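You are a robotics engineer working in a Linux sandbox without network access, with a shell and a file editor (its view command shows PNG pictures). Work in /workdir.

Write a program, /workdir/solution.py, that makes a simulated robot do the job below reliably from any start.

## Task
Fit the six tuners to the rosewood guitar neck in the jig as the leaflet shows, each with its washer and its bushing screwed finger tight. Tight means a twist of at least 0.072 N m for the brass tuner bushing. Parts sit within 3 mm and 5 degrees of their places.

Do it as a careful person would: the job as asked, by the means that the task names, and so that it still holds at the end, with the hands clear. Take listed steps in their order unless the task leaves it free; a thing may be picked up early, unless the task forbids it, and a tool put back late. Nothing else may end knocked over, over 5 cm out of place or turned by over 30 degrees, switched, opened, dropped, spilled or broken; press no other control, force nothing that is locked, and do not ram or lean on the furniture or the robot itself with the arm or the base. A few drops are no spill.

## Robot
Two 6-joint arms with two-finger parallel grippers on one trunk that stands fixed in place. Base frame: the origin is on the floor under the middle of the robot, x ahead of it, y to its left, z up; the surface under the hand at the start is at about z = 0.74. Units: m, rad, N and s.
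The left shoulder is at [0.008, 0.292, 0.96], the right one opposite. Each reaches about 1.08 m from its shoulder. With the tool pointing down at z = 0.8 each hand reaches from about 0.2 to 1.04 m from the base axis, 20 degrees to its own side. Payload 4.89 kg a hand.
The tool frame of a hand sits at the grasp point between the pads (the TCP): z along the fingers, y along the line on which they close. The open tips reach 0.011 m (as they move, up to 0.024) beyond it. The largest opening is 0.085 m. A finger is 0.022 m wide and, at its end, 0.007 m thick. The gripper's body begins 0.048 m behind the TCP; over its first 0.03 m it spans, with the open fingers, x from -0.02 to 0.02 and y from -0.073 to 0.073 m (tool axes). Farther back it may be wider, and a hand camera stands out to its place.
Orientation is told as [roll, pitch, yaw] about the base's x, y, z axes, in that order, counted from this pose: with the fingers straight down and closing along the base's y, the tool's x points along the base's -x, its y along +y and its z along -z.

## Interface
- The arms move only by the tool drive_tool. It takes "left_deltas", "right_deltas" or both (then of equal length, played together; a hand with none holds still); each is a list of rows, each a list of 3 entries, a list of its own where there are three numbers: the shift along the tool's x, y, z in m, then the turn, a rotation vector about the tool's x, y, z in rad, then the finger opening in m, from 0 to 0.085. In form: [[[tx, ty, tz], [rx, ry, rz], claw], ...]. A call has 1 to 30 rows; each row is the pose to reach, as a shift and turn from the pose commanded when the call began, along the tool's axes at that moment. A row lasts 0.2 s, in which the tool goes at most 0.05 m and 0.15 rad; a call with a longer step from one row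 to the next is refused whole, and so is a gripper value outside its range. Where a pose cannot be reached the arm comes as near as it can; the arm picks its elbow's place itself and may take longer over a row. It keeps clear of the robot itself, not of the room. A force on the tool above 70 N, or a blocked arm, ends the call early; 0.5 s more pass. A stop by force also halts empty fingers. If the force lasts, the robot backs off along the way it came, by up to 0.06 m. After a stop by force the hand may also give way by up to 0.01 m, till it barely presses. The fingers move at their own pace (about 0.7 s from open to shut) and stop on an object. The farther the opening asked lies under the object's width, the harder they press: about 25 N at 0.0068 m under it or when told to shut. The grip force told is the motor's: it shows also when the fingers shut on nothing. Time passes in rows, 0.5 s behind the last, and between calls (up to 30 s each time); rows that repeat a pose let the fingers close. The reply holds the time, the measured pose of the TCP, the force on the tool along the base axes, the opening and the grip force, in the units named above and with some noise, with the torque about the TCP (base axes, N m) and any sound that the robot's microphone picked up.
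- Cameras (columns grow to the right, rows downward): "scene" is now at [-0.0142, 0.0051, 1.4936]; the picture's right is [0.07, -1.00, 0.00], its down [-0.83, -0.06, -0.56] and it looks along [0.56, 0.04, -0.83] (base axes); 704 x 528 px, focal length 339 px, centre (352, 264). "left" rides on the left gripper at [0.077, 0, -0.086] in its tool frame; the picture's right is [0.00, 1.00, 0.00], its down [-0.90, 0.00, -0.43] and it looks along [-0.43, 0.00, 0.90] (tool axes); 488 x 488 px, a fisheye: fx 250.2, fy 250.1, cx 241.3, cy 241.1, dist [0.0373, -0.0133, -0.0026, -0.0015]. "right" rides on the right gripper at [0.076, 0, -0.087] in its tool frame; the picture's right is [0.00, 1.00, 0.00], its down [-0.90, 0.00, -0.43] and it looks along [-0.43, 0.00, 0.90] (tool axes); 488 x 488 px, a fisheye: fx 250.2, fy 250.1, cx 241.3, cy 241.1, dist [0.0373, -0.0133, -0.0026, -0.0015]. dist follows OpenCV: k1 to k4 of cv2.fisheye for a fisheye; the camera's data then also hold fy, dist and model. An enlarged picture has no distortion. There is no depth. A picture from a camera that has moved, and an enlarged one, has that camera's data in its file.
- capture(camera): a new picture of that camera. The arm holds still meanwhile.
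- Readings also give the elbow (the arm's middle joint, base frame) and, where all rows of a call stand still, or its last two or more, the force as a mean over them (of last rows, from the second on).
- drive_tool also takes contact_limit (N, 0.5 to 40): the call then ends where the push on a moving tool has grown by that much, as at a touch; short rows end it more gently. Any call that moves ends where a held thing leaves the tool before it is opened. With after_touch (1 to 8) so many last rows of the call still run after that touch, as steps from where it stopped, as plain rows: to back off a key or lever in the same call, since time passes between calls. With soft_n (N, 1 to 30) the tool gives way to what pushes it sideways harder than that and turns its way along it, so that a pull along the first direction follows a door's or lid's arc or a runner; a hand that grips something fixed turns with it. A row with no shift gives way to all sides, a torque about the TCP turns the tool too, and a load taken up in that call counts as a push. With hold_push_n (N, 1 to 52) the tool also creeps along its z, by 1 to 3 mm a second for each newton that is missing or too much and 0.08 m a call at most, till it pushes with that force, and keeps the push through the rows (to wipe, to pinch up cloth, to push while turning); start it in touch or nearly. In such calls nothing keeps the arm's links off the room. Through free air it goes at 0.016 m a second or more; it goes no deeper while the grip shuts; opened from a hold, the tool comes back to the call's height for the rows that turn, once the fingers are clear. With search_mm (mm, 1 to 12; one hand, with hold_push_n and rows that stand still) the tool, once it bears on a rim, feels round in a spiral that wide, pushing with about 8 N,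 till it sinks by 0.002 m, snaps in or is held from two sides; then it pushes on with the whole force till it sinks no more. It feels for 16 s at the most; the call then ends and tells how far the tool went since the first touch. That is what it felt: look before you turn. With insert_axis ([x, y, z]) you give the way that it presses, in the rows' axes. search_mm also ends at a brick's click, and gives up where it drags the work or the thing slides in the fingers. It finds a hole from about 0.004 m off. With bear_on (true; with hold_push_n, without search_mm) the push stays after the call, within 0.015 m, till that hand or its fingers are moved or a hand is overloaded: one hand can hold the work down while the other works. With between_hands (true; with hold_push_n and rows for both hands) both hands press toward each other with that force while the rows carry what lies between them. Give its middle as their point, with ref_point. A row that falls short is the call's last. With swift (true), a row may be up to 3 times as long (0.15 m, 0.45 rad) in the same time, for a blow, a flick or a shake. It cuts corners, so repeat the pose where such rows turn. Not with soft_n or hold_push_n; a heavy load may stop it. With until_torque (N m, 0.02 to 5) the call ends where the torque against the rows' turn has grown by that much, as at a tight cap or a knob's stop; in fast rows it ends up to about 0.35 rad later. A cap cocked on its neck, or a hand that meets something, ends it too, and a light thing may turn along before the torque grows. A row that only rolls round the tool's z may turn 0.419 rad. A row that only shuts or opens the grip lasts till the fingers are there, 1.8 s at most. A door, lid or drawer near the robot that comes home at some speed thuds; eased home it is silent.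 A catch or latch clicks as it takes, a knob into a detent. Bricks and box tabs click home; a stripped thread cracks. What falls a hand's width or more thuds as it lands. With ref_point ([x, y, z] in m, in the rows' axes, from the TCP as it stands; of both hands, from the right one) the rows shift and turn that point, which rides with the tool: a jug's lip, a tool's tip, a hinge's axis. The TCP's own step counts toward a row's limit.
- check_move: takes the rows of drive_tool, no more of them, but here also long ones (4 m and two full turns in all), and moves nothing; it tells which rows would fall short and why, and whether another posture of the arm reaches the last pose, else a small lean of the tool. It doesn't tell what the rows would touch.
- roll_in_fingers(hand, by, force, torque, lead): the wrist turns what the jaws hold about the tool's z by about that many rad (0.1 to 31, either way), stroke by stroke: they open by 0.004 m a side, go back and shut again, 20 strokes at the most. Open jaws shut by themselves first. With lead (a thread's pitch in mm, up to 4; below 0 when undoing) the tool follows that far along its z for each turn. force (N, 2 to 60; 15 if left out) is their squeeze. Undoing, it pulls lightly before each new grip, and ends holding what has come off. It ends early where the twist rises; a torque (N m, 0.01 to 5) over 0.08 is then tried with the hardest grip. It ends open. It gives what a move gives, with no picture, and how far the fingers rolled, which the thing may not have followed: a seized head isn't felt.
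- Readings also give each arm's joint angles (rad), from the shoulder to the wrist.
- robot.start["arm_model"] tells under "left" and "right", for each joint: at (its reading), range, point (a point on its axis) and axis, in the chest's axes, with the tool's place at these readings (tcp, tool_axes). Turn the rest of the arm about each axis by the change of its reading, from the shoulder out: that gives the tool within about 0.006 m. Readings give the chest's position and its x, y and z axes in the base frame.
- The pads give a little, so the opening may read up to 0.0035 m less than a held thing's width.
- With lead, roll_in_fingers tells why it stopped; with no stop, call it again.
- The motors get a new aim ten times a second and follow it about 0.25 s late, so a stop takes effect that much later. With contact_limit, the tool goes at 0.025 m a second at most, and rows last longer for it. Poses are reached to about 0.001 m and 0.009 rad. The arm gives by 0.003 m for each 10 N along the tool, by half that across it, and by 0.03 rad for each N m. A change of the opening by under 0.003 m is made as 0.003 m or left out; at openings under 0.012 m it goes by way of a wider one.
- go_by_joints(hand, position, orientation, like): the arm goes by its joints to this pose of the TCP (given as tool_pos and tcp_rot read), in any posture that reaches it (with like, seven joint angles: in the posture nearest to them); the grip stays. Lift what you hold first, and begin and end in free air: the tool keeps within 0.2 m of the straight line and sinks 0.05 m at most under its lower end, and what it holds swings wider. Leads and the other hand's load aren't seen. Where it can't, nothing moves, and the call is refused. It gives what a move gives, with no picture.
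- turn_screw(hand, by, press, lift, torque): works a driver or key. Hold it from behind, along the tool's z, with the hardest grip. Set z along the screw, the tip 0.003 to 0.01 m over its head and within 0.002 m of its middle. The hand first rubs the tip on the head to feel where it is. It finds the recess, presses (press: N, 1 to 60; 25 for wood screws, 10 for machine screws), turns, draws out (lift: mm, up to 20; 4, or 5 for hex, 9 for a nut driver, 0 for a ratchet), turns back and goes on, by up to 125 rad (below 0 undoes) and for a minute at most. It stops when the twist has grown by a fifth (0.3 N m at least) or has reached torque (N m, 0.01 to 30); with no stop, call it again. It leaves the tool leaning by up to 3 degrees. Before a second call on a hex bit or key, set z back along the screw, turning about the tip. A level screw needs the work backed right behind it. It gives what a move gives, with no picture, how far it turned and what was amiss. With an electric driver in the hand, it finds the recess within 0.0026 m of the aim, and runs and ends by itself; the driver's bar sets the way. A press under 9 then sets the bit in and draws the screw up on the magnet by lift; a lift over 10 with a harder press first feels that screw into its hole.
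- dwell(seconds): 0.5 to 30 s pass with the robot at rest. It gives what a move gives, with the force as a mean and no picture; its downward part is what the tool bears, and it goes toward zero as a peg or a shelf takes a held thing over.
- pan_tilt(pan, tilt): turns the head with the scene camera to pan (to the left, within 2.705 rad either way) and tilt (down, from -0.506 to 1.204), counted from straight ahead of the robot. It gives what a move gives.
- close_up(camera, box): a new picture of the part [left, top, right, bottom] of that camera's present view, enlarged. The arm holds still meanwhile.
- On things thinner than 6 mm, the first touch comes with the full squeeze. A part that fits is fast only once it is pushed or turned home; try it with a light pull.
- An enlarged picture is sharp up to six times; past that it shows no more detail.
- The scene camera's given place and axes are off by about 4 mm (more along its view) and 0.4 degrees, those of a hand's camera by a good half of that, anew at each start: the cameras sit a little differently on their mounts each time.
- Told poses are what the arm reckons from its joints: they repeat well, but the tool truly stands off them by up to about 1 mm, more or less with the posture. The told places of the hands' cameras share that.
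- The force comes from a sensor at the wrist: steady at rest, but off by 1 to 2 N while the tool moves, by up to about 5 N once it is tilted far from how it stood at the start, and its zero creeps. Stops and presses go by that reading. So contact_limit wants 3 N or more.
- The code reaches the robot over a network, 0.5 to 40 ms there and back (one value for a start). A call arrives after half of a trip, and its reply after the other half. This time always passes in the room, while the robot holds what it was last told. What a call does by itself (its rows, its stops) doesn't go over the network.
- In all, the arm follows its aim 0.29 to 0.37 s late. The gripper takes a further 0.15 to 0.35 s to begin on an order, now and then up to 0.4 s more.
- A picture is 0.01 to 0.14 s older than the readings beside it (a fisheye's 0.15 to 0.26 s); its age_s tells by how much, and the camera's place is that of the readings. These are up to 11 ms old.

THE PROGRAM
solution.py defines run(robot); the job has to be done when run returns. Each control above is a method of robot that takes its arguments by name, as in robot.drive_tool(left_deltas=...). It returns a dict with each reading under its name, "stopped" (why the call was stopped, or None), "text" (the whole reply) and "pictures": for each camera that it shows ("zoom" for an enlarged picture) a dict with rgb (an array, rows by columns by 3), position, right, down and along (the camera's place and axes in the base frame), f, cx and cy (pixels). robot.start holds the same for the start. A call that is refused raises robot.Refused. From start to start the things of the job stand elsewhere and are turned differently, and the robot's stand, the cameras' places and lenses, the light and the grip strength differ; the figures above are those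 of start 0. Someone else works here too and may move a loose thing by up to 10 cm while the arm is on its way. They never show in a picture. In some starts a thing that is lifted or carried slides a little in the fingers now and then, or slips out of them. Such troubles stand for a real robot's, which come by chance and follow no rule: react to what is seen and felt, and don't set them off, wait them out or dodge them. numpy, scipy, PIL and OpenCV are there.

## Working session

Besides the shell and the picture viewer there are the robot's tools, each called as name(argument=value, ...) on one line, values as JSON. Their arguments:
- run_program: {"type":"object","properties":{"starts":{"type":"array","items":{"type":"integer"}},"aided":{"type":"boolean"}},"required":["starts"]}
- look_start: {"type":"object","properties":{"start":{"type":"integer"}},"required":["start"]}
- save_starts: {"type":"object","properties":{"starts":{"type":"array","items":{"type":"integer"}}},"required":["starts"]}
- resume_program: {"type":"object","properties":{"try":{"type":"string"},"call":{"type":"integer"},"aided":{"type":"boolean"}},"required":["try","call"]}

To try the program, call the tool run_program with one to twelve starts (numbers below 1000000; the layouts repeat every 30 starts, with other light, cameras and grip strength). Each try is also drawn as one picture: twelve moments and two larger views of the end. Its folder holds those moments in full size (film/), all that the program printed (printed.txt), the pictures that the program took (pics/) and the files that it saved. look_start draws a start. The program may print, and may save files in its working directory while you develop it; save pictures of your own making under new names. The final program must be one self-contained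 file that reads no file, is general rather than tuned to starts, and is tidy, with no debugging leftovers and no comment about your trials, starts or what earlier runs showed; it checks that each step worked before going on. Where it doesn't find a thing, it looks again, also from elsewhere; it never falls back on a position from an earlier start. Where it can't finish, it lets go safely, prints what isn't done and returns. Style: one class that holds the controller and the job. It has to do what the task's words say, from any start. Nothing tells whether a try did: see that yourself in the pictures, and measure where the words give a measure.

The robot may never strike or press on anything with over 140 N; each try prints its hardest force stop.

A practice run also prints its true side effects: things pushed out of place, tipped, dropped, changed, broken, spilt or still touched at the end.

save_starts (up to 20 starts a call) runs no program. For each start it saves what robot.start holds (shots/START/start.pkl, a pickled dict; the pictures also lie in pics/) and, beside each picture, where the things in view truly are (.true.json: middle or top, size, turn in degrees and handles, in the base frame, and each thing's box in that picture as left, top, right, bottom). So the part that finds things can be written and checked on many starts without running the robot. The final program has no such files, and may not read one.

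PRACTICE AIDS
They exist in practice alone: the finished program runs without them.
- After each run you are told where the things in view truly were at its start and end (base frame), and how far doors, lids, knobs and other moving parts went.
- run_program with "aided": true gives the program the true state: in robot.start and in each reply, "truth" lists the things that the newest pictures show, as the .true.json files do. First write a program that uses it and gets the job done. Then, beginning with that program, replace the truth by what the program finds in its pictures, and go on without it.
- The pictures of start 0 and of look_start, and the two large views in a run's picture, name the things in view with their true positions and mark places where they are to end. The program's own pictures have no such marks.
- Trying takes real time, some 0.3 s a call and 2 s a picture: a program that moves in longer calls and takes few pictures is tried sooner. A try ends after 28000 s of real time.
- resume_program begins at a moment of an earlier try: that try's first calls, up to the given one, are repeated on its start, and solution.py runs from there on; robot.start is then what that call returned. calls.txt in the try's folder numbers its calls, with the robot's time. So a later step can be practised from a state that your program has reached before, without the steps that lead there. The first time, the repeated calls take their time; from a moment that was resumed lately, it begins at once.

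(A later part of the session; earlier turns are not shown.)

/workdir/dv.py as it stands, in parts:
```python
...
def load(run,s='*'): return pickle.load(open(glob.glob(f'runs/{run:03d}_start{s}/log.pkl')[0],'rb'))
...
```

View /workdir/v/a.png

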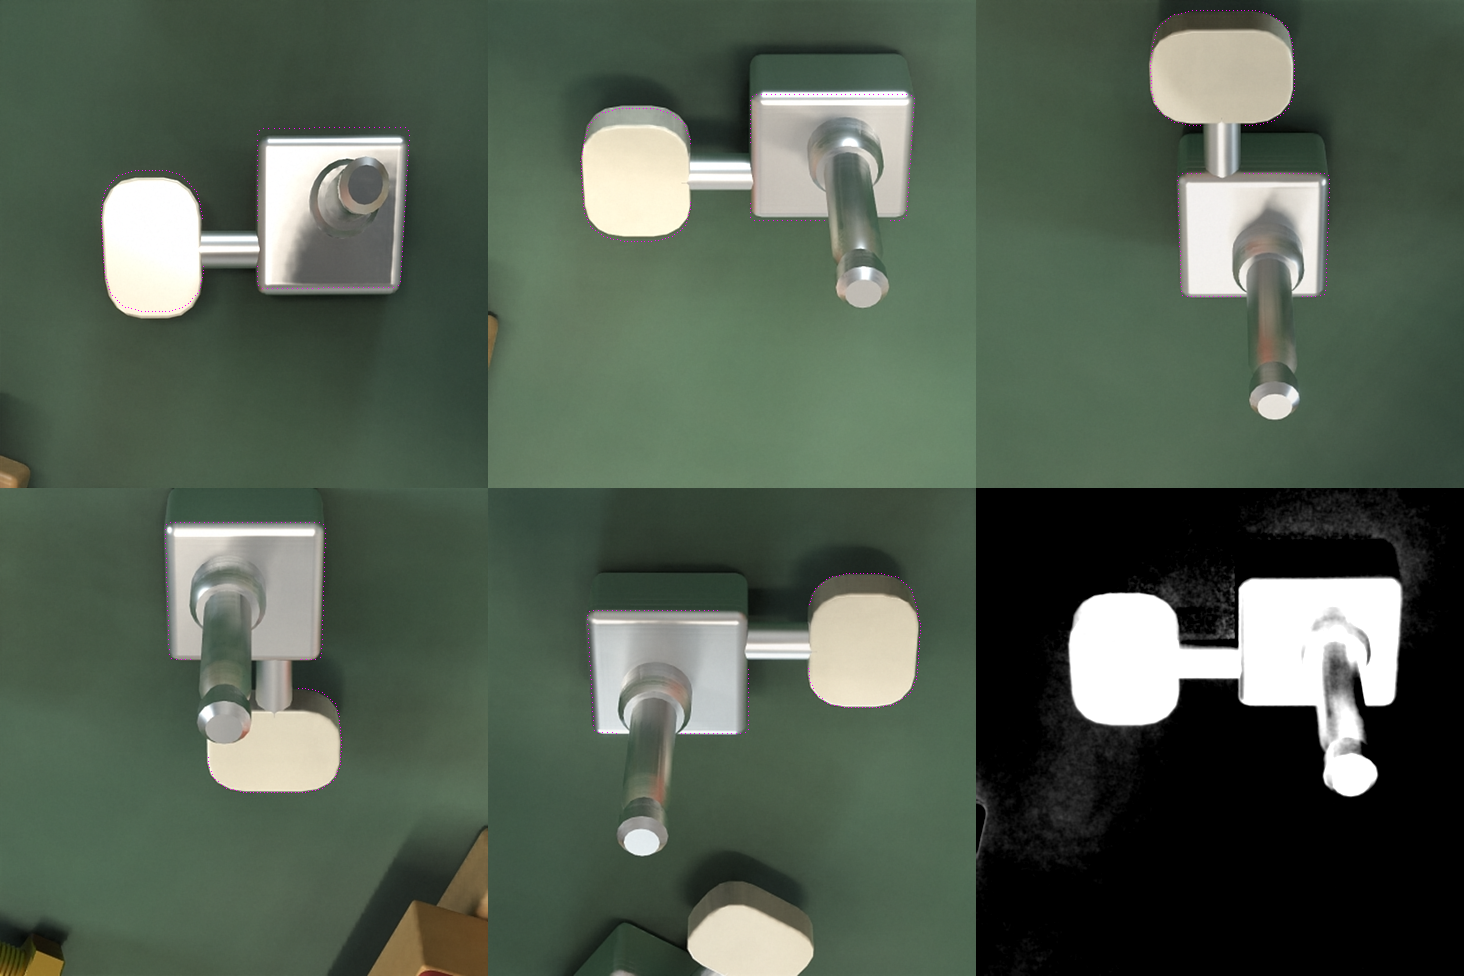

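```bash
cd /workdir && ls && ls src runs v | head -100 && cat src/00_head.py src/10_geometry.py src/20_vision.py
```

```text
cal1.py
cal2.py
dev.py
dv.py
e.py
lib0.py
mont.py
mount0.npy
pics
runs
shots
solution.py
src
start0
strip.py
summ.py
t.py
t2.py
v
runs:
003_start0
004_start0
005_start0
006_start0
007_start0
007_start1
007_start10
007_start11
007_start2
007_start3
007_start4
007_start5
007_start6
007_start7
007_start8
007_start9

src:
00_head.py
10_geometry.py
20_vision.py

v:
a.png
b.png
from types import SimpleNamespace

import cv2
import numpy as np
from scipy.ndimage import gaussian_filter1d, map_coordinates
from scipy.spatial.transform import Rotation

MM = 0.001
UP = np.array([0.0, 0.0, 1.0])
FINGERS_DOWN = np.diag([-1.0, 1.0, -1.0])
TIP_REACH = np.array([[0, 12, 20, 30, 40, 60, 85], [24.1, 24.5, 24.3, 23.5, 22.4, 18.8, 10.9]]) * MM


# ---------------------------------------------------------------- geometry

def turn(yaw=0.0, pitch=0.0, roll=0.0):
    return Rotation.from_euler("ZYX", [yaw, pitch, roll]).as_matrix()


def tool_axes(pose):
    """Axes of a tool pose [x, y, z, yaw, pitch, roll]; a positive pitch raises the camera."""
    return turn(*pose[3:]) @ FINGERS_DOWN


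def wrap(angle):
    return (angle + np.pi) % (2 * np.pi) - np.pi


def heading(yaw):
    return np.array([np.cos(yaw), np.sin(yaw), 0.0])


def tip_reach(opening):
    """How far the fingertips stand out beyond the TCP."""
    return float(np.interp(opening, *TIP_REACH))


def ring(radius, z, corners=24):
    a = np.arange(corners) * 2 * np.pi / corners
    return np.stack([radius * np.cos(a), radius * np.sin(a), np.full(corners, z)], 1)


def slab(length, width, rounding, heights, centre=(0.0, 0.0)):
    """Corner points of a rounded rectangle at each of the heights."""
    a = np.radians([q * 90 + d for q in range(4) for d in (1, 30, 60, 89)])
    x = np.sign(np.cos(a)) * (length / 2 - rounding) + rounding * np.cos(a) + centre[0]
    y = np.sign(np.sin(a)) * (width / 2 - rounding) + rounding * np.sin(a) + centre[1]
    return np.vstack([np.stack([x, y, np.full(len(a), z)], 1) for z in heights])


def placed(parts, position, axes):
    return [part @ axes.T + position for part in parts]


# ---------------------------------------------------------------- vision

def camera_axes(picture):
    u, _, v = np.linalg.svd(np.array([picture[k] for k in ("right", "down", "along")], float).T)
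    return u @ v


def make_view(picture, position=None, axes=None):
    return SimpleNamespace(
        rgb=np.asarray(picture["rgb"]), f=picture["f"],
        centre=np.array([picture["cx"], picture["cy"]], float),
        position=np.array(picture["position"], float) if position is None else position,
        axes=camera_axes(picture) if axes is None else axes)


def project(view, points):
    q = (np.asarray(points) - view.position) @ view.axes
    return view.f * q[..., :2] / np.maximum(q[..., 2:], 1e-3) + view.centre - 0.5


def on_plane(view, pixels, z):
    q = (np.asarray(pixels, float) + 0.5 - view.centre) / view.f
    rays = np.concatenate([q, np.ones_like(q[..., :1])], -1) @ view.axes.T
    return view.position + rays * (z - view.position[2]) / rays[..., 2:]


def plan_view(view, image, centre, half, step):
    """The image redrawn on the level plane through centre (rows along x, columns along y),
    and the place of each of its pixels."""
    nx, ny = (np.broadcast_to(half, 2) / step).astype(int)
    x, y = np.meshgrid(np.arange(-nx, nx + 1) * step, np.arange(-ny, ny + 1) * step, indexing="ij")
    grid = np.stack([x, y, np.zeros_like(x)], -1) + centre
    uv = project(view, grid).astype(np.float32)
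    return cv2.remap(image, uv[..., 0], uv[..., 1], cv2.INTER_LINEAR), grid


def colours(view, blur=0.8):
    """Log ratios of red and of blue to green, and the smoothed picture."""
    rgb = cv2.GaussianBlur(view.rgb.astype(np.float32), (0, 0), blur) + 5
    return np.log(rgb[..., 0] / rgb[..., 1]), np.log(rgb[..., 2] / rgb[..., 1]), rgb


def ramp(value, low, high):
    return np.clip((value - low) / (high - low), 0, 1).astype(np.float32)


def greyness(view):
    red, blue, _ = colours(view)
    return ramp(np.hypot(red - 0.01, 0.7 * (blue + 0.03)), 0.24, 0.08)


def greenness(view):
    red, blue, _ = colours(view, 1.2)
    return ramp(red, -0.04, -0.16) * ramp(blue, 0.08, -0.02) * ramp(blue, -0.6, -0.45)


def redness(view):
    red, blue, _ = colours(view)
    return ramp(red, 0.35, 0.75) * ramp(blue, -0.5, -0.3)


def brassiness(view):
    red, blue, _ = colours(view)
    return ramp(blue + 0.5 * np.maximum(red, 0), -0.35, -0.75) * ramp(red, 0.75, 0.55)


def pocket_shade(view):
    rgb = colours(view)[2]
    paint = rgb[..., 0] - rgb[..., 1]
    return -paint / max(np.percentile(paint, 90), 20)


def darkness(view):
    return -np.log(colours(view)[2].mean(-1) + 10)


def inside(polygon, pixels):
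    """Depth of the pixels in a convex polygon that cv2.convexHull has ordered."""
    side = np.roll(polygon, -1, 0) - polygon
    inward = np.stack([-side[:, 1], side[:, 0]], 1) / (np.linalg.norm(side, axis=1)[:, None] + 1e-9)
    return (pixels @ inward.T - (polygon * inward).sum(1)).min(1)


def outline(view, parts, hiding, spacing=5.0):
    """Samples on the visible outline of convex parts: the two corners that each lies between,
    its share of the way from the first to the second, and its outward normal."""
    corners = [project(view, part) for part in parts + hiding]
    hulls = [cv2.convexHull(c.astype(np.float32), returnPoints=False)[:, 0] for c in corners]
    samples, offset = [], 0
    for k, (uv, hull) in enumerate(zip(corners[:len(parts)], hulls)):
        after = np.roll(hull, -1)
        side = uv[after] - uv[hull]
        length = np.linalg.norm(side, axis=1) + 1e-9
        way = np.linspace(0, length.sum(), int(np.clip(length.sum() / spacing, 12, 120)), endpoint=False)
        n = np.searchsorted(np.cumsum(length), way, side="right")
        share = (way - np.cumsum(length)[n] + length[n]) / length[n]
        pixels = uv[hull[n]] + side[n] * share[:, None]
        seen = np.ones(len(n), bool)
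        for j in range(len(corners)):
            if j != k:
                seen &= inside(corners[j][hulls[j]], pixels) < -2
        normal = np.stack([side[n, 1], -side[n, 0]], 1) / length[n, None]
        samples.append([a[seen] for a in (hull[n] + offset, after[n] + offset, share, normal)])
        offset += len(uv)
    return [np.concatenate(column) for column in zip(*samples)]


def find_edges(image, pixels, normals, reach):
    """Offset along each normal at which the image falls most steeply, and that fall."""
    way = np.arange(-reach - 3, reach + 3.01, 0.5)
    spots = pixels[:, None] + way[None, :, None] * normals[:, None]
    profile = map_coordinates(image, [spots[..., 1], spots[..., 0]], order=1, cval=np.nan)
    fall = -gaussian_filter1d(profile, 2, axis=1, order=1)[:, 5:-5] * 8
    in_picture = np.isfinite(profile[:, len(way) // 2])
    fall, way = np.nan_to_num(fall), way[5:-5]
    best = (fall * (1 - 0.4 * (way / reach) ** 2))[:, 1:-1].argmax(1) + 1
    before, peak, after = (fall[np.arange(len(best)), best + d] for d in (-1, 0, 1))
    fine = np.clip(0.5 * (before - after) / np.minimum(before - 2 * peak + after, -1e-9), -1, 1)
    return way[best] + 0.5 * fine, peak, in_picture


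def fit_outlines(images, scene, guess, spread, reaches, contrast=0.12):
    """Fit parameters so that modelled outlines lie on the edges of the images.

    scene(parameters) gives for each image its view, the convex parts that stand out in it and
    the parts that may hide them. spread is how far each parameter may be off its guess, and
    reaches are the search widths of the rounds in metres. Returns the parameters and, for each
    image, the share of the outline that was found in place."""
    guess, spread = np.array(guess, float), np.array(spread, float)
    x, shares = guess.copy(), []

    def sampled(parameters, samples):
        spots = []
        for (view, parts, _), (first, second, share, _) in zip(scene(parameters), samples):
            uv = project(view, np.vstack(parts))
            spots.append(uv[first] + (uv[second] - uv[first]) * share[:, None])
        return spots

    for reach in reaches:
        sights = scene(x)
        samples = [outline(*sight) for sight in sights]
        spots = sampled(x, samples)
        offsets, weights, shares = [], [], []
        for image, (view, parts, _), sample, pixels in zip(images, sights, samples, spots):
            scale = view.f / max((np.vstack(parts).mean(0) - view.position) @ view.axes[:, 2], 0.02)
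            width = max(2.5, reach * scale)
            offset, fall, in_picture = find_edges(image, pixels, sample[3], width)
            offsets.append(offset)
            weights.append(np.where(fall > contrast, 1 / (0.3 * width), 0))
            hits = (fall > contrast) & (abs(offset) < max(1.5, 0.0004 * scale))
            shares.append(hits.sum() / max(in_picture.sum(), 0.5 * len(hits), 1))
        offsets, weights = np.concatenate(offsets), np.concatenate(weights)
        normals, spots = np.vstack([s[3] for s in samples]), np.vstack(spots)
        slopes = np.stack([((np.vstack(sampled(x + 0.01 * step, samples)) - spots) * normals).sum(1) * 100
                           for step in np.diag(spread)], 1)
        change = np.zeros(len(x))
        for _ in range(8):
            w = weights ** 2 / (1 + (weights * (offsets - slopes @ change)) ** 2) ** 2
            change = np.linalg.solve(slopes.T @ (slopes * w[:, None]) + np.eye(len(x)),
                                     slopes.T @ (w * offsets) + (guess - x) / spread)
        x = x + change * spread
    return x, shares


def silhouette(view, parts):
    mask = np.zeros(view.rgb.shape[:2], np.uint8)
    for part in parts:
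        hull = cv2.convexHull(np.clip(project(view, part), -2000, 2000).astype(np.float32))
        cv2.fillConvexPoly(mask, np.round(hull * 16).astype(np.int32), 1, cv2.LINE_8, 4)
    return mask
```

```bash
cd /workdir && cat dv.py lib0.py cal2.py mont.py
```

```text
import pickle,glob,json,sys,os
for _f in sorted(glob.glob('/workdir/src/[0-4]*.py')): exec(open(_f).read())
np.set_printoptions(precision=4,suppress=True,linewidth=170)
def load(run,s='*'): return pickle.load(open(glob.glob(f'runs/{run:03d}_start{s}/log.pkl')[0],'rb'))
def save(fn,im): cv2.imwrite(fn,np.ascontiguousarray(im[...,::-1]))
def draw(view,parts,hiding=[],k=1,im=None,col=(255,0,255)):
    if im is None: im=cv2.resize(view.rgb,None,fx=k,fy=k,interpolation=cv2.INTER_CUBIC)
    a,b,s,n=outline(view,parts,hiding,3); uv=project(view,np.vstack(parts)); P=uv[a]+(uv[b]-uv[a])*s[:,None]
    for p in (P+.5)*k-.5:
        x,y=int(round(p[0])),int(round(p[1]))
        if 0<=x<im.shape[1] and 0<=y<im.shape[0]: im[y:y+(k>1)+1,x:x+(k>1)+1]=col
    return im
def tile(ims,cols):
    h=max(i.shape[0] for i in ims); w=max(i.shape[1] for i in ims); out=np.zeros((h*((len(ims)+cols-1)//cols),w*cols,3),np.uint8)
    for k,i in enumerate(ims):
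        if i.ndim==2: i=np.repeat((np.clip(i,0,1)*255).astype(np.uint8)[...,None],3,2)
        out[k//cols*h:k//cols*h+i.shape[0],k%cols*w:k%cols*w+i.shape[1]]=i
    return out
RM=Rotation.from_rotvec([-0.3487,-0.3487,1.5416]).as_matrix()
def hview(l,m):
    A=camera_axes(l['pic']); return make_view(l['pic'],l['p']+A@RM.T@m[:3],A@Rotation.from_rotvec(m[3:6]).as_matrix())
import numpy as np, cv2
from scipy.spatial.transform import Rotation as Rot
R0=np.diag([-1.,1,-1])
def Rz(a): return Rot.from_rotvec([0,0,a]).as_matrix()
def Ry(a): return Rot.from_rotvec([0,a,0]).as_matrix()
def Rx(a): return Rot.from_rotvec([a,0,0]).as_matrix()
class Cam:
    def __init__(s,d):
        s.rgb=d.get('rgb'); s.p=np.array(d['position'],float)
        R=np.array([d['right'],d['down'],d['along']],float).T
        u,_,v=np.linalg.svd(R); s.R=u@v
        s.f=d['f']; s.fy=d.get('fy',s.f); s.cx=d['cx']; s.cy=d['cy']; s.dist=d.get('dist') if d.get('model')=='fisheye' else None
    def proj(s,P):
        q=(np.asarray(P,float)-s.p)@s.R
        if s.dist is None:
            return np.stack([s.f*q[...,0]/q[...,2]+s.cx,s.fy*q[...,1]/q[...,2]+s.cy],-1)
        r=np.hypot(q[...,0],q[...,1]); t=np.arctan2(r,q[...,2]); k=s.dist
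        td=t*(1+k[0]*t**2+k[1]*t**4+k[2]*t**6+k[3]*t**8)/np.maximum(r,1e-12)
        return np.stack([s.f*q[...,0]*td+s.cx,s.fy*q[...,1]*td+s.cy],-1)
    def ray(s,uv):
        uv=np.asarray(uv,float)
        d=np.stack([(uv[...,0]-s.cx)/s.f,(uv[...,1]-s.cy)/s.fy,np.ones(uv.shape[:-1])],-1)@s.R.T
        return d/np.linalg.norm(d,axis=-1,keepdims=True)
    def onz(s,uv,z):
        d=s.ray(uv); return s.p+d*((z-s.p[2])/d[...,2])[...,None]
class Base:
    def __init__(s,robot):
        s.robot=robot; s.r=robot.start; s.claw={'left':0.085,'right':0.085}; s.mount={}; s.cmd={h:s.pose(h) for h in('left','right')}; s.log=[]
        for h in('left','right'):
            if h in robot.start.get('pictures',{}): s.setmount(h,robot.start['pictures'][h])
    def setmount(s,h,pic):
        d={k:v for k,v in pic.items() if k!='rgb'}
        c=Cam(d); p,R=s.pose(h); s.mount[h]=(d,R.T@(c.p-p),R.T@c.R)
    def pose(s,h):
        return np.array(s.r[h+'_tool_pos']),Rot.from_euler('xyz',s.r[h+'_tcp_rot']).as_matrix()@R0
    def do(s,name,**k):
        r=getattr(s.robot,name)(**k)
        if 'left_tool_pos' in r: s.r=r
        return r
    def go(s,h,p,R=None,claw=None,step=0.04,ang=0.14,hold=1,n=None,**k):
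        if claw is not None: s.claw[h]=claw
        p0,Rc=s.cmd[h]; p=np.array(p,float)
        if R is None: R=Rc
        # yaw is interpolated without wrapping through pi
        e0=Rot.from_matrix(Rc@R0).as_euler('ZYX'); e1=Rot.from_matrix(R@R0).as_euler('ZYX')
        n=n or max(1,int(np.ceil(max(np.linalg.norm(p-p0)/step,np.linalg.norm(e1-e0)/ang))))
        path=[(p0+(p-p0)*i/n,Rot.from_euler('ZYX',e0+(e1-e0)*i/n).as_matrix()@R0) for i in range(1,n+1)]
        path+=[path[-1]]*hold
        for a in range(0,len(path),20):
            p0,Rc=s.cmd[h]; part=path[a:a+20]
            rows=[[list(Rc.T@(q-p0)),list(Rot.from_matrix(Rc.T@Q).as_rotvec()),s.claw[h]] for q,Q in part]
            r=s.do('drive_tool',**{h+'_deltas':rows},**k)
            s.cmd[h]=part[-1]
            if r['stopped']:
                s.cmd[h]=s.pose(h); break
        return r
    def zoom(s,h,P,size):
        if h not in s.mount: s.setmount(h,s.robot.capture(camera=h)['pictures'][h])
        d,t,Rm=s.mount[h]; p,R=s.pose(h); c=Cam(d); c.p=p+R@t; c.R=R@Rm
        u,v=c.proj(P); half=max(41,0.5*size*c.f/np.linalg.norm(np.array(P)-c.p))
        r=s.robot.close_up(camera=h,box=[float(u-half),float(v-half),float(u+half),float(v+half)])
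        s.log.append(dict(h=h,p=p,R=R,w=s.r[h+'_width'],pic=r['pictures']['zoom'],q=s.r[h+'_joint angles']))
        return Cam(r['pictures']['zoom'])
    def show(s,h,tag=''):
        r=s.r; print(tag,r['clock'],r[h+'_tool_pos'],r[h+'_tcp_rot'],'F',r[h+'_wrist_force'],'M',r[h+'_moment'],'w',r[h+'_width'],r[h+'_finger_force'],'stop',r['stopped'])
    def save(s):
        import pickle; pickle.dump(s.log,open('log.pkl','wb'))
from dv import *
L=load(6)
def fingers(w,r=3.7*MM,gap=0,dz=0,hw=11*MM):
    prof=slab(2*hw,37.5*MM,r,[0],(0,tip_reach(w)+dz-18.75*MM))
    parts=[np.vstack([np.stack([prof[:,0],np.full(16,s*(w/2+y)),prof[:,1]],1) for y in(gap,6.5*MM)]) for s in(-1,1)]
    hide=[np.array([[x,s*(w/2+y),tip_reach(w)+z] for x in(-.013,.013) for y,z in((.005,.003),(.02,.003),(.005,-.03),(.02,-.03))]) for s in(-1,1)]
    hide+=[np.array([[x,y,tip_reach(w)+z] for x in(-.013,.013) for y in(-.06,.06) for z in(-.036,-.045)])]
    return parts,hide
P=L[:6]; Fi=[L[11],L[12],L[13],L[14],L[15]]
ims=[pocket_shade(make_view(l['pic'])) for l in P]+[greyness(make_view(l['pic'])) for l in Fi]
def scene(x):
    pk=[slab(x[12],x[13],0.7*MM,[0],(i*x[10],j*x[11])) for i in(-1,1) for j in(-1,0,1)]
    out=[(hview(l,x[:6]),placed(pk,x[6:9],turn(x[9])),[]) for l in P]
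    for l in Fi:
        A=camera_axes(l['pic'])@RM.T; a,b=fingers(l['w'],x[14],x[15])
        out.append((hview(l,x[:6]),placed(a,l['p'],A),placed(b,l['p'],A)))
    return out
g=[.0767,0,-.0868,0,0,0,.487,.152,.778,0,.0255,.044,.022,.021,.0037,0]
x,sh=fit_outlines(ims,scene,g,[.002]*3+[.005]*3+[.005]*3+[.02]+[.0005]*4+[.001,.0003],np.array([6,4,2,1,.6,.4,.4,.4])*MM)
print(x*1000,np.round(sh,2)); m=x[:6]; np.save('mount0.npy',m)
T=L[6:11]; V=[hview(l,m) for l in T]; ims=[greyness(v) for v in V]
def tuner(d):
    return [slab(d[0],d[1],.8*MM,[d[2]]), slab(d[3],d[4],d[12],[d[5],d[6]],(d[7],d[8]))], [np.vstack([ring(.0035,.01),ring(.0035,.039)])+[.002,.0023,0], slab(.014,.005,.0005,[.005,.01],(-.014,-.004))]
def scene(x):
    a,b=tuner(x[3:]); return [(v,placed(a,[x[0],x[1],.749],turn(x[2])),placed(b,[x[0],x[1],.749],turn(x[2]))) for v in V]
g=[.402,.2625,np.radians(111),.02,.019,.0095,.014,.018,.005,.01,-.025,-.004,0,0,0,.005]
x,sh=fit_outlines(ims,scene,g,[.003,.003,.1]+[.001]*13,np.array([4,3,2,1,.6,.4,.4,.4])*MM)
print(x*1000,np.round(sh,2))
save('v/a.png',tile([draw(*s) for s in scene(x)]+[ims[1]],3))
import sys
from PIL import Image
def mont(files,out,cols=2,scale=1):
    ims=[Image.open(f).convert('RGB') for f in files]
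    ims=[i.resize((int(i.width*scale),int(i.height*scale)),Image.LANCZOS) for i in ims]
    w=max(i.width for i in ims);h=max(i.height for i in ims)
    rows=(len(ims)+cols-1)//cols
    M=Image.new('RGB',(w*cols,h*rows))
    for k,i in enumerate(ims): M.paste(i,((k%cols)*w,(k//cols)*h))
    M.save(out)
if __name__=='__main__':
    mont(sys.argv[4:],sys.argv[1],int(sys.argv[2]),float(sys.argv[3]))
```

View /workdir/start0/pics/000_scene.png

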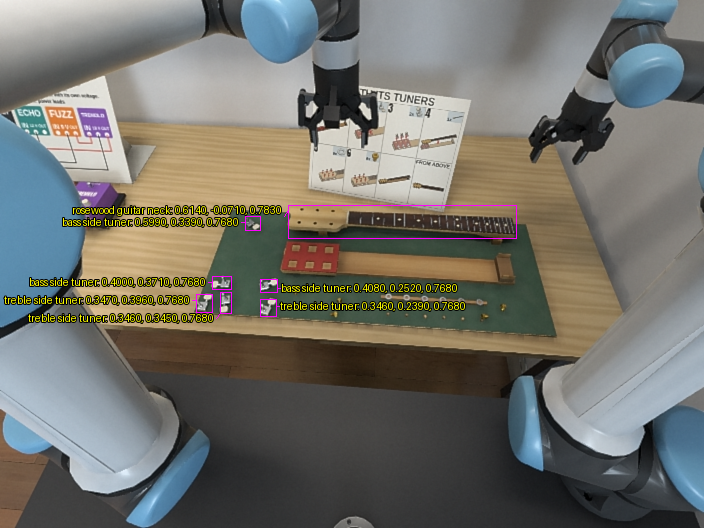

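```bash
cd /workdir && ls runs/003_start0/pics runs/004_start0/pics runs/005_start0/pics runs/006_start0/pics runs/007_start0/pics; cat runs/004_start0/calls.txt | cut -c1-200 | head -50; cat shots/0/pics/000_scene.true.json | head -80
```

```text
runs/003_start0/pics:
000_left.json
000_left.png
000_right.json
000_right.png
000_scene.json
000_scene.png
003_scene.json
003_scene.png
004_zoom.json
004_zoom.png
005_zoom.json
005_zoom.png
006_zoom.json
006_zoom.png
007_zoom.json
007_zoom.png
008_zoom.json
008_zoom.png
009_zoom.json
009_zoom.png
010_zoom.json
010_zoom.png
011_zoom.json
011_zoom.png
012_zoom.json
012_zoom.png

runs/004_start0/pics:
000_left.json
000_left.png
000_right.json
000_right.png
000_scene.json
000_scene.png
003_zoom.json
003_zoom.png
005_zoom.json
005_zoom.png
009_zoom.json
009_zoom.png
011_zoom.json
011_zoom.png
015_zoom.json
015_zoom.png
017_zoom.json
017_zoom.png
018_left.json
018_left.png
021_zoom.json
021_zoom.png
023_zoom.json
023_zoom.png
025_zoom.json
025_zoom.png
026_left.json
026_left.png
028_zoom.json
028_zoom.png
031_zoom.json
031_zoom.png
033_zoom.json
033_zoom.png
035_zoom.json
035_zoom.png
036_zoom.json
036_zoom.png

runs/005_start0/pics:
000_left.json
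000_left.png
000_right.json
000_right.png
000_scene.json
000_scene.png

runs/006_start0/pics:
000_left.json
000_left.png
000_right.json
000_right.png
000_scene.json
000_scene.png
002_zoom.json
002_zoom.png
005_zoom.json
005_zoom.png
007_zoom.json
007_zoom.png
011_zoom.json
011_zoom.png
014_zoom.json
014_zoom.png
018_zoom.json
018_zoom.png
022_zoom.json
022_zoom.png
027_zoom.json
027_zoom.png
032_zoom.json
032_zoom.png
038_zoom.json
038_zoom.png
043_zoom.json
043_zoom.png
048_zoom.json
048_zoom.png
057_zoom.json
057_zoom.png
064_zoom.json
064_zoom.png
071_zoom.json
071_zoom.png
079_zoom.json
079_zoom.png
086_zoom.json
086_zoom.png
093_zoom.json
093_zoom.png

runs/007_start0/pics:
000_left.json
000_left.png
000_right.json
000_right.png
000_scene.json
000_scene.png
005_scene.json
005_scene.png
006_zoom.json
006_zoom.png
007_zoom.json
007_zoom.png
008_zoom.json
008_zoom.png
1 2.3 s drive_tool
2 3.2 s drive_tool
3 3.2 s close_up
4 4.3 s drive_tool
5 4.3 s close_up
6 7.3 s drive_tool
7 8.2 s drive_tool
8 8.2 s close_up
9 9.3 s drive_tool
10 9.3 s close_up
11 12.0 s drive_tool
12 12.8 s drive_tool
13 12.8 s close_up
14 13.7 s drive_tool
15 13.7 s close_up
16 13.7 s capture
17 18.6 s drive_tool
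18 18.6 s close_up
19 20.3 s drive_tool
20 20.3 s close_up
21 21.6 s drive_tool
22 21.6 s close_up
23 21.6 s capture
24 23.1 s drive_tool
25 23.1 s close_up
26 25.0 s drive_tool
27 25.0 s close_up
28 26.1 s drive_tool
29 26.1 s close_up
30 28.1 s drive_tool
31 28.1 s close_up
32 28.2 s close_up
{"time_s": 0.0, "things": [{"name": "rosewood guitar neck", "centre": [0.614, -0.071, 0.783], "size": [0.618, 0.079, 0.028], "yaw": -90.0, "tilt": 0, "foot_top_z": [0.769, 0.796], "box": [288, 205, 516, 238]}, {"name": "bass side tuner", "centre": [0.599, 0.339, 0.768], "size": [0.023, 0.043, 0.038], "yaw": -39.0, "tilt": 0, "foot_top_z": [0.749, 0.787], "box": [245, 216, 260, 230]}, {"name": "tuner washer", "centre": [0.394, -0.05, 0.758], "size": [0.014, 0.014, 0.002], "yaw": -90.0, "tilt": 0, "foot_top_z": [0.757, 0.758]}, {"name": "bass side tuner", "centre": [0.4, 0.371, 0.768], "size": [0.023, 0.043, 0.038], "yaw": -179.0, "tilt": 0, "foot_top_z": [0.749, 0.787], "box": [212, 276, 231, 289]}, {"name": "tuner washer", "centre": [0.394, -0.094, 0.758], "size": [0.014, 0.014, 0.002], "yaw": -90.0, "tilt": 0, "foot_top_z": [0.757, 0.758]}, {"name": "bass side tuner", "centre": [0.408, 0.252, 0.768], "size": [0.023, 0.043, 0.038], "yaw": 21.0, "tilt": 0, "foot_top_z": [0.749, 0.787], "box": [260, 279, 277, 292]}, {"name": "tuner washer", "centre": [0.394, -0.138, 0.758], "size": [0.014, 0.014, 0.002], "yaw": -90.0, "tilt": 0, "foot_top_z": [0.757, 0.758]}, {"name": "treble side tuner", "centre": [0.346, 0.239, 0.768], "size": [0.023, 0.043, 0.038], "yaw": -103.0, "tilt": 0, "foot_top_z": [0.749, 0.787], "box": [260, 299, 276, 316]}, {"name": "tuner washer", "centre": [0.394, -0.182, 0.758], "size": [0.014, 0.014, 0.002], "yaw": -90.0, "tilt": 0, "foot_top_z": [0.757, 0.758]}, {"name":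 "treble side tuner", "centre": [0.346, 0.345, 0.768], "size": [0.023, 0.043, 0.038], "yaw": 105.0, "tilt": 0, "foot_top_z": [0.749, 0.787], "box": [220, 292, 231, 313]}, {"name": "tuner washer", "centre": [0.394, -0.226, 0.758], "size": [0.014, 0.014, 0.002], "yaw": -90.0, "tilt": 0, "foot_top_z": [0.757, 0.758]}, {"name": "treble side tuner", "centre": [0.347, 0.396, 0.768], "size": [0.023, 0.043, 0.038], "yaw": -92.0, "tilt": 0, "foot_top_z": [0.749, 0.787], "box": [196, 294, 212, 312]}, {"name": "tuner washer", "centre": [0.394, -0.27, 0.758], "size": [0.014, 0.014, 0.002], "yaw": -90.0, "tilt": 0, "foot_top_z": [0.757, 0.758]}, {"name": "brass tuner bushing", "centre": [0.394, 0.18, 0.755], "size": [0.012, 0.014, 0.014], "yaw": 171.0, "tilt": 90, "foot_top_z": [0.749, 0.761]}, {"name": "brass tuner bushing", "centre": [0.421, -0.08, 0.755], "size": [0.012, 0.014, 0.014], "yaw": 1.0, "tilt": 90, "foot_top_z": [0.749, 0.761]}, {"name": "brass tuner bushing", "centre": [0.372, 0.068, 0.755], "size": [0.012, 0.014, 0.014], "yaw": -153.0, "tilt": 90, "foot_top_z": [0.749, 0.761]}]}
```

```bash
cd /workdir && cat solution.py | sed -n '70,200p'; python3 -c "
import pickle
d=pickle.load(open('shots/0/start.pkl','rb'))
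print(d.keys()); print(d['text']); print(d['arm_model']); print({k:{a:b for a,b in v.items() if a!='rgb'} for k,v in d['pictures'].items()})"
```

```text
    b.go('left',[0.45,0.52,1.12]); b.go('right',[0.45,-0.47,1.12])
    b.do('pan_tilt',pan=0.0,tilt=1.0)
    pic=robot.capture(camera='scene')['pictures']['scene']; c=Cam(pic); b.log.append(pic)
    import json,glob
    f=c.rgb.astype(float)+8; red=((np.log(f[...,0]/f[...,1])>0.7)&(np.log(f[...,0]/f[...,2])>0.7)&(abs(np.log(f[...,1]/f[...,2]))<0.3)).astype(np.uint8)
    V,U=np.nonzero(red); P=c.onz(np.stack([U,V],1)+.5,0.778); P=P[(abs(P[:,1]-0.15)<0.2)&(P[:,0]>0.25)&(P[:,0]<1)]
    J=np.median(P,0); print(np.round(J,3))
    for y in (0.17,-0.15,-0.47):
        C=np.array([[J[0]+dx,J[1]+y+dy,0.75] for dx in(-0.23,0.21) for dy in(-0.17,0.17)])
        uv=c.proj(C); lo=np.maximum(uv.min(0),0); hi=np.minimum(uv.max(0),[704,528])
        b.log.append(robot.close_up(camera='scene',box=[float(lo[0]),float(lo[1]),float(hi[0]),float(hi[1])])['pictures']['zoom'])
    b.save()
dict_keys(['stopped', 'text', 'clock', 'left_tool_pos', 'left_tcp_rot', 'left_wrist_force', 'left_moment', 'left_width', 'left_finger_force', 'left_joint angles', 'left_elbow', 'right_tool_pos', 'right_tcp_rot', 'right_wrist_force', 'right_moment', 'right_width', 'right_finger_force', 'right_joint angles', 'right_elbow', 'chest position', 'chest axes', 'head pan, tilt', 'pictures', 'arm_model'])
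clock: 0.0
left_tool_pos: [0.5552, 0.074, 1.0805]
left_tcp_rot: [0.0, 0.0, 0.0]
left_wrist_force: [0.0, 0.0, 0.0]
left_moment: [0.0, 0.0, 0.0]
left_width: 0.0851
left_finger_force: 0.1
left_joint angles: [0.386, 0.239, 0.0, 1.463, 1.7, 1.571, 0.386]
left_elbow: [0.1502, 0.376, 1.3729]
right_tool_pos: [0.6402, -0.3983, 0.9953]
right_tcp_rot: [0.0, 0.0, 0.002]
right_wrist_force: [0.0, 0.0, 0.0]
right_moment: [0.0, 0.0, 0.0]
right_width: 0.0851
right_finger_force: 0.0
right_joint angles: [-0.195, 0.232, 0.0, 1.695, 1.925, 1.571, -0.197]
right_elbow: [0.157, -0.432, 1.374]
chest position: [0.0, -0.0001, 0.96]
chest axes: [[1.0, 0.0, 0.0], [0.0, 1.0, 0.0], [0.0, 0.0, 1.0]]
head pan, tilt: [0.072, 0.974]
{'left': {'at': [0.38589, 0.23841, 0.0, 1.46189, 1.70065, 1.57062, 0.38554], 'range': [[-2.96706, 2.96706], [-1.65806, 1.95477], [0.0, 0.0], [0.03491, 2.86234], [-1.15192, 4.76475], [-2.96706, 2.96706], [-3.05433, 3.05433]], 'point': [[0.06, 0.42, 0.0], [0.0081, 0.2921, 0.0], [0.0081, 0.2921, 0.0], [0.1503, 0.3757, 0.413], [0.5105, 0.2295, 0.3624], [0.4627, 0.1118, 0.3624], [0.5554, 0.0741, 0.2624]], 'axis': [[0.0, 0.0, -1.0], [0.3763, 0.9265, 0.0], [0.0, 0.0, 0.0], [0.3763, 0.9265, 0.0], [-0.3763, -0.9265, 0.0], [0.9265, -0.3763, 0.0004], [-0.0003, 0.0004, 1.0]], 'slides': [False, False, False, False, False, False, False], 'tcp': [0.5554, 0.0741, 0.1204], 'tool_axes': [[-1.0, 0.0002, -0.0003], [0.0002, 1.0, -0.0004], [0.0003, -0.0004, -1.0]]}, 'right': {'at': [-0.1953, 0.23195, 0.0, 1.69419, 1.92562, 1.57149, -0.19792], 'range': [[-2.96706, 2.96706], [-1.65806, 1.95477], [0.0, 0.0], [0.03491, 2.86234], [-1.15192, 4.76475], [-2.96706, 2.96706], [-3.05433, 3.05433]], 'point': [[0.06, -0.42, 0.0], [0.0868, -0.2846, 0.0], [0.0868, -0.2846, 0.0], [0.1572, -0.4321, 0.4136], [0.5177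, -0.5034, 0.2772], [0.5424, -0.3789, 0.2772], [0.6404, -0.3983, 0.1771]], 'axis': [[0.0, 0.0, 1.0], [0.1941, 0.981, 0.0], [0.0, 0.0, 0.0], [0.1941, 0.981, 0.0], [-0.1941, -0.981, 0.0], [-0.981, 0.1941, 0.0006], [-0.0007, -0.0005, -1.0]], 'slides': [False, False, False, False, False, False, False], 'tcp': [0.6403, -0.3984, 0.0351], 'tool_axes': [[-1.0, -0.0026, 0.0007], [-0.0026, 1.0, -0.0005], [-0.0007, -0.0005, -1.0]]}}
{'scene': {'position': array([-0.0142,  0.0051,  1.4936]), 'right': array([ 0.0714, -0.9974,  0.    ]), 'down': array([-0.8251, -0.0591, -0.5619]), 'along': array([ 0.5605,  0.0401, -0.8272]), 'f': 339.3, 'cx': 352.0, 'cy': 264.0, 'age_s': 0.092}, 'right': {'position': array([ 0.5649, -0.3991,  1.083 ]), 'right': array([-3.8e-03,  1.0e+00, -8.0e-04]), 'down': array([0.9033, 0.0037, 0.4289]), 'along': array([ 4.289e-01,  9.000e-04, -9.033e-01]), 'f': 250.2, 'cx': 241.3, 'cy': 241.1, 'fy': 250.1, 'dist': array([ 0.0373, -0.0133, -0.0026, -0.0015]), 'model': 'fisheye', 'age_s': 0.205}, 'left': {'position': array([0.4782, 0.0736, 1.1669]), 'right': array([-0.0011,  1.    , -0.001 ]), 'down': array([0.9028, 0.0014, 0.43  ]), 'along': array([ 4.300e-01, -4.000e-04, -9.028e-01]), 'f': 250.2, 'cx': 241.3, 'cy': 241.1, 'fy': 250.1, 'dist': array([ 0.0373, -0.0133, -0.0026, -0.0015]), 'model': 'fisheye', 'age_s': 0.169}}
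```

```bash
cd /workdir && python3 mont.py v/a.png 4 0.8 runs/004_start0/pics/0*_zoom.png && python3 mont.py v/b.png 3 0.8 runs/003_start0/pics/0*_zoom.png
```

```text
(no output)
```

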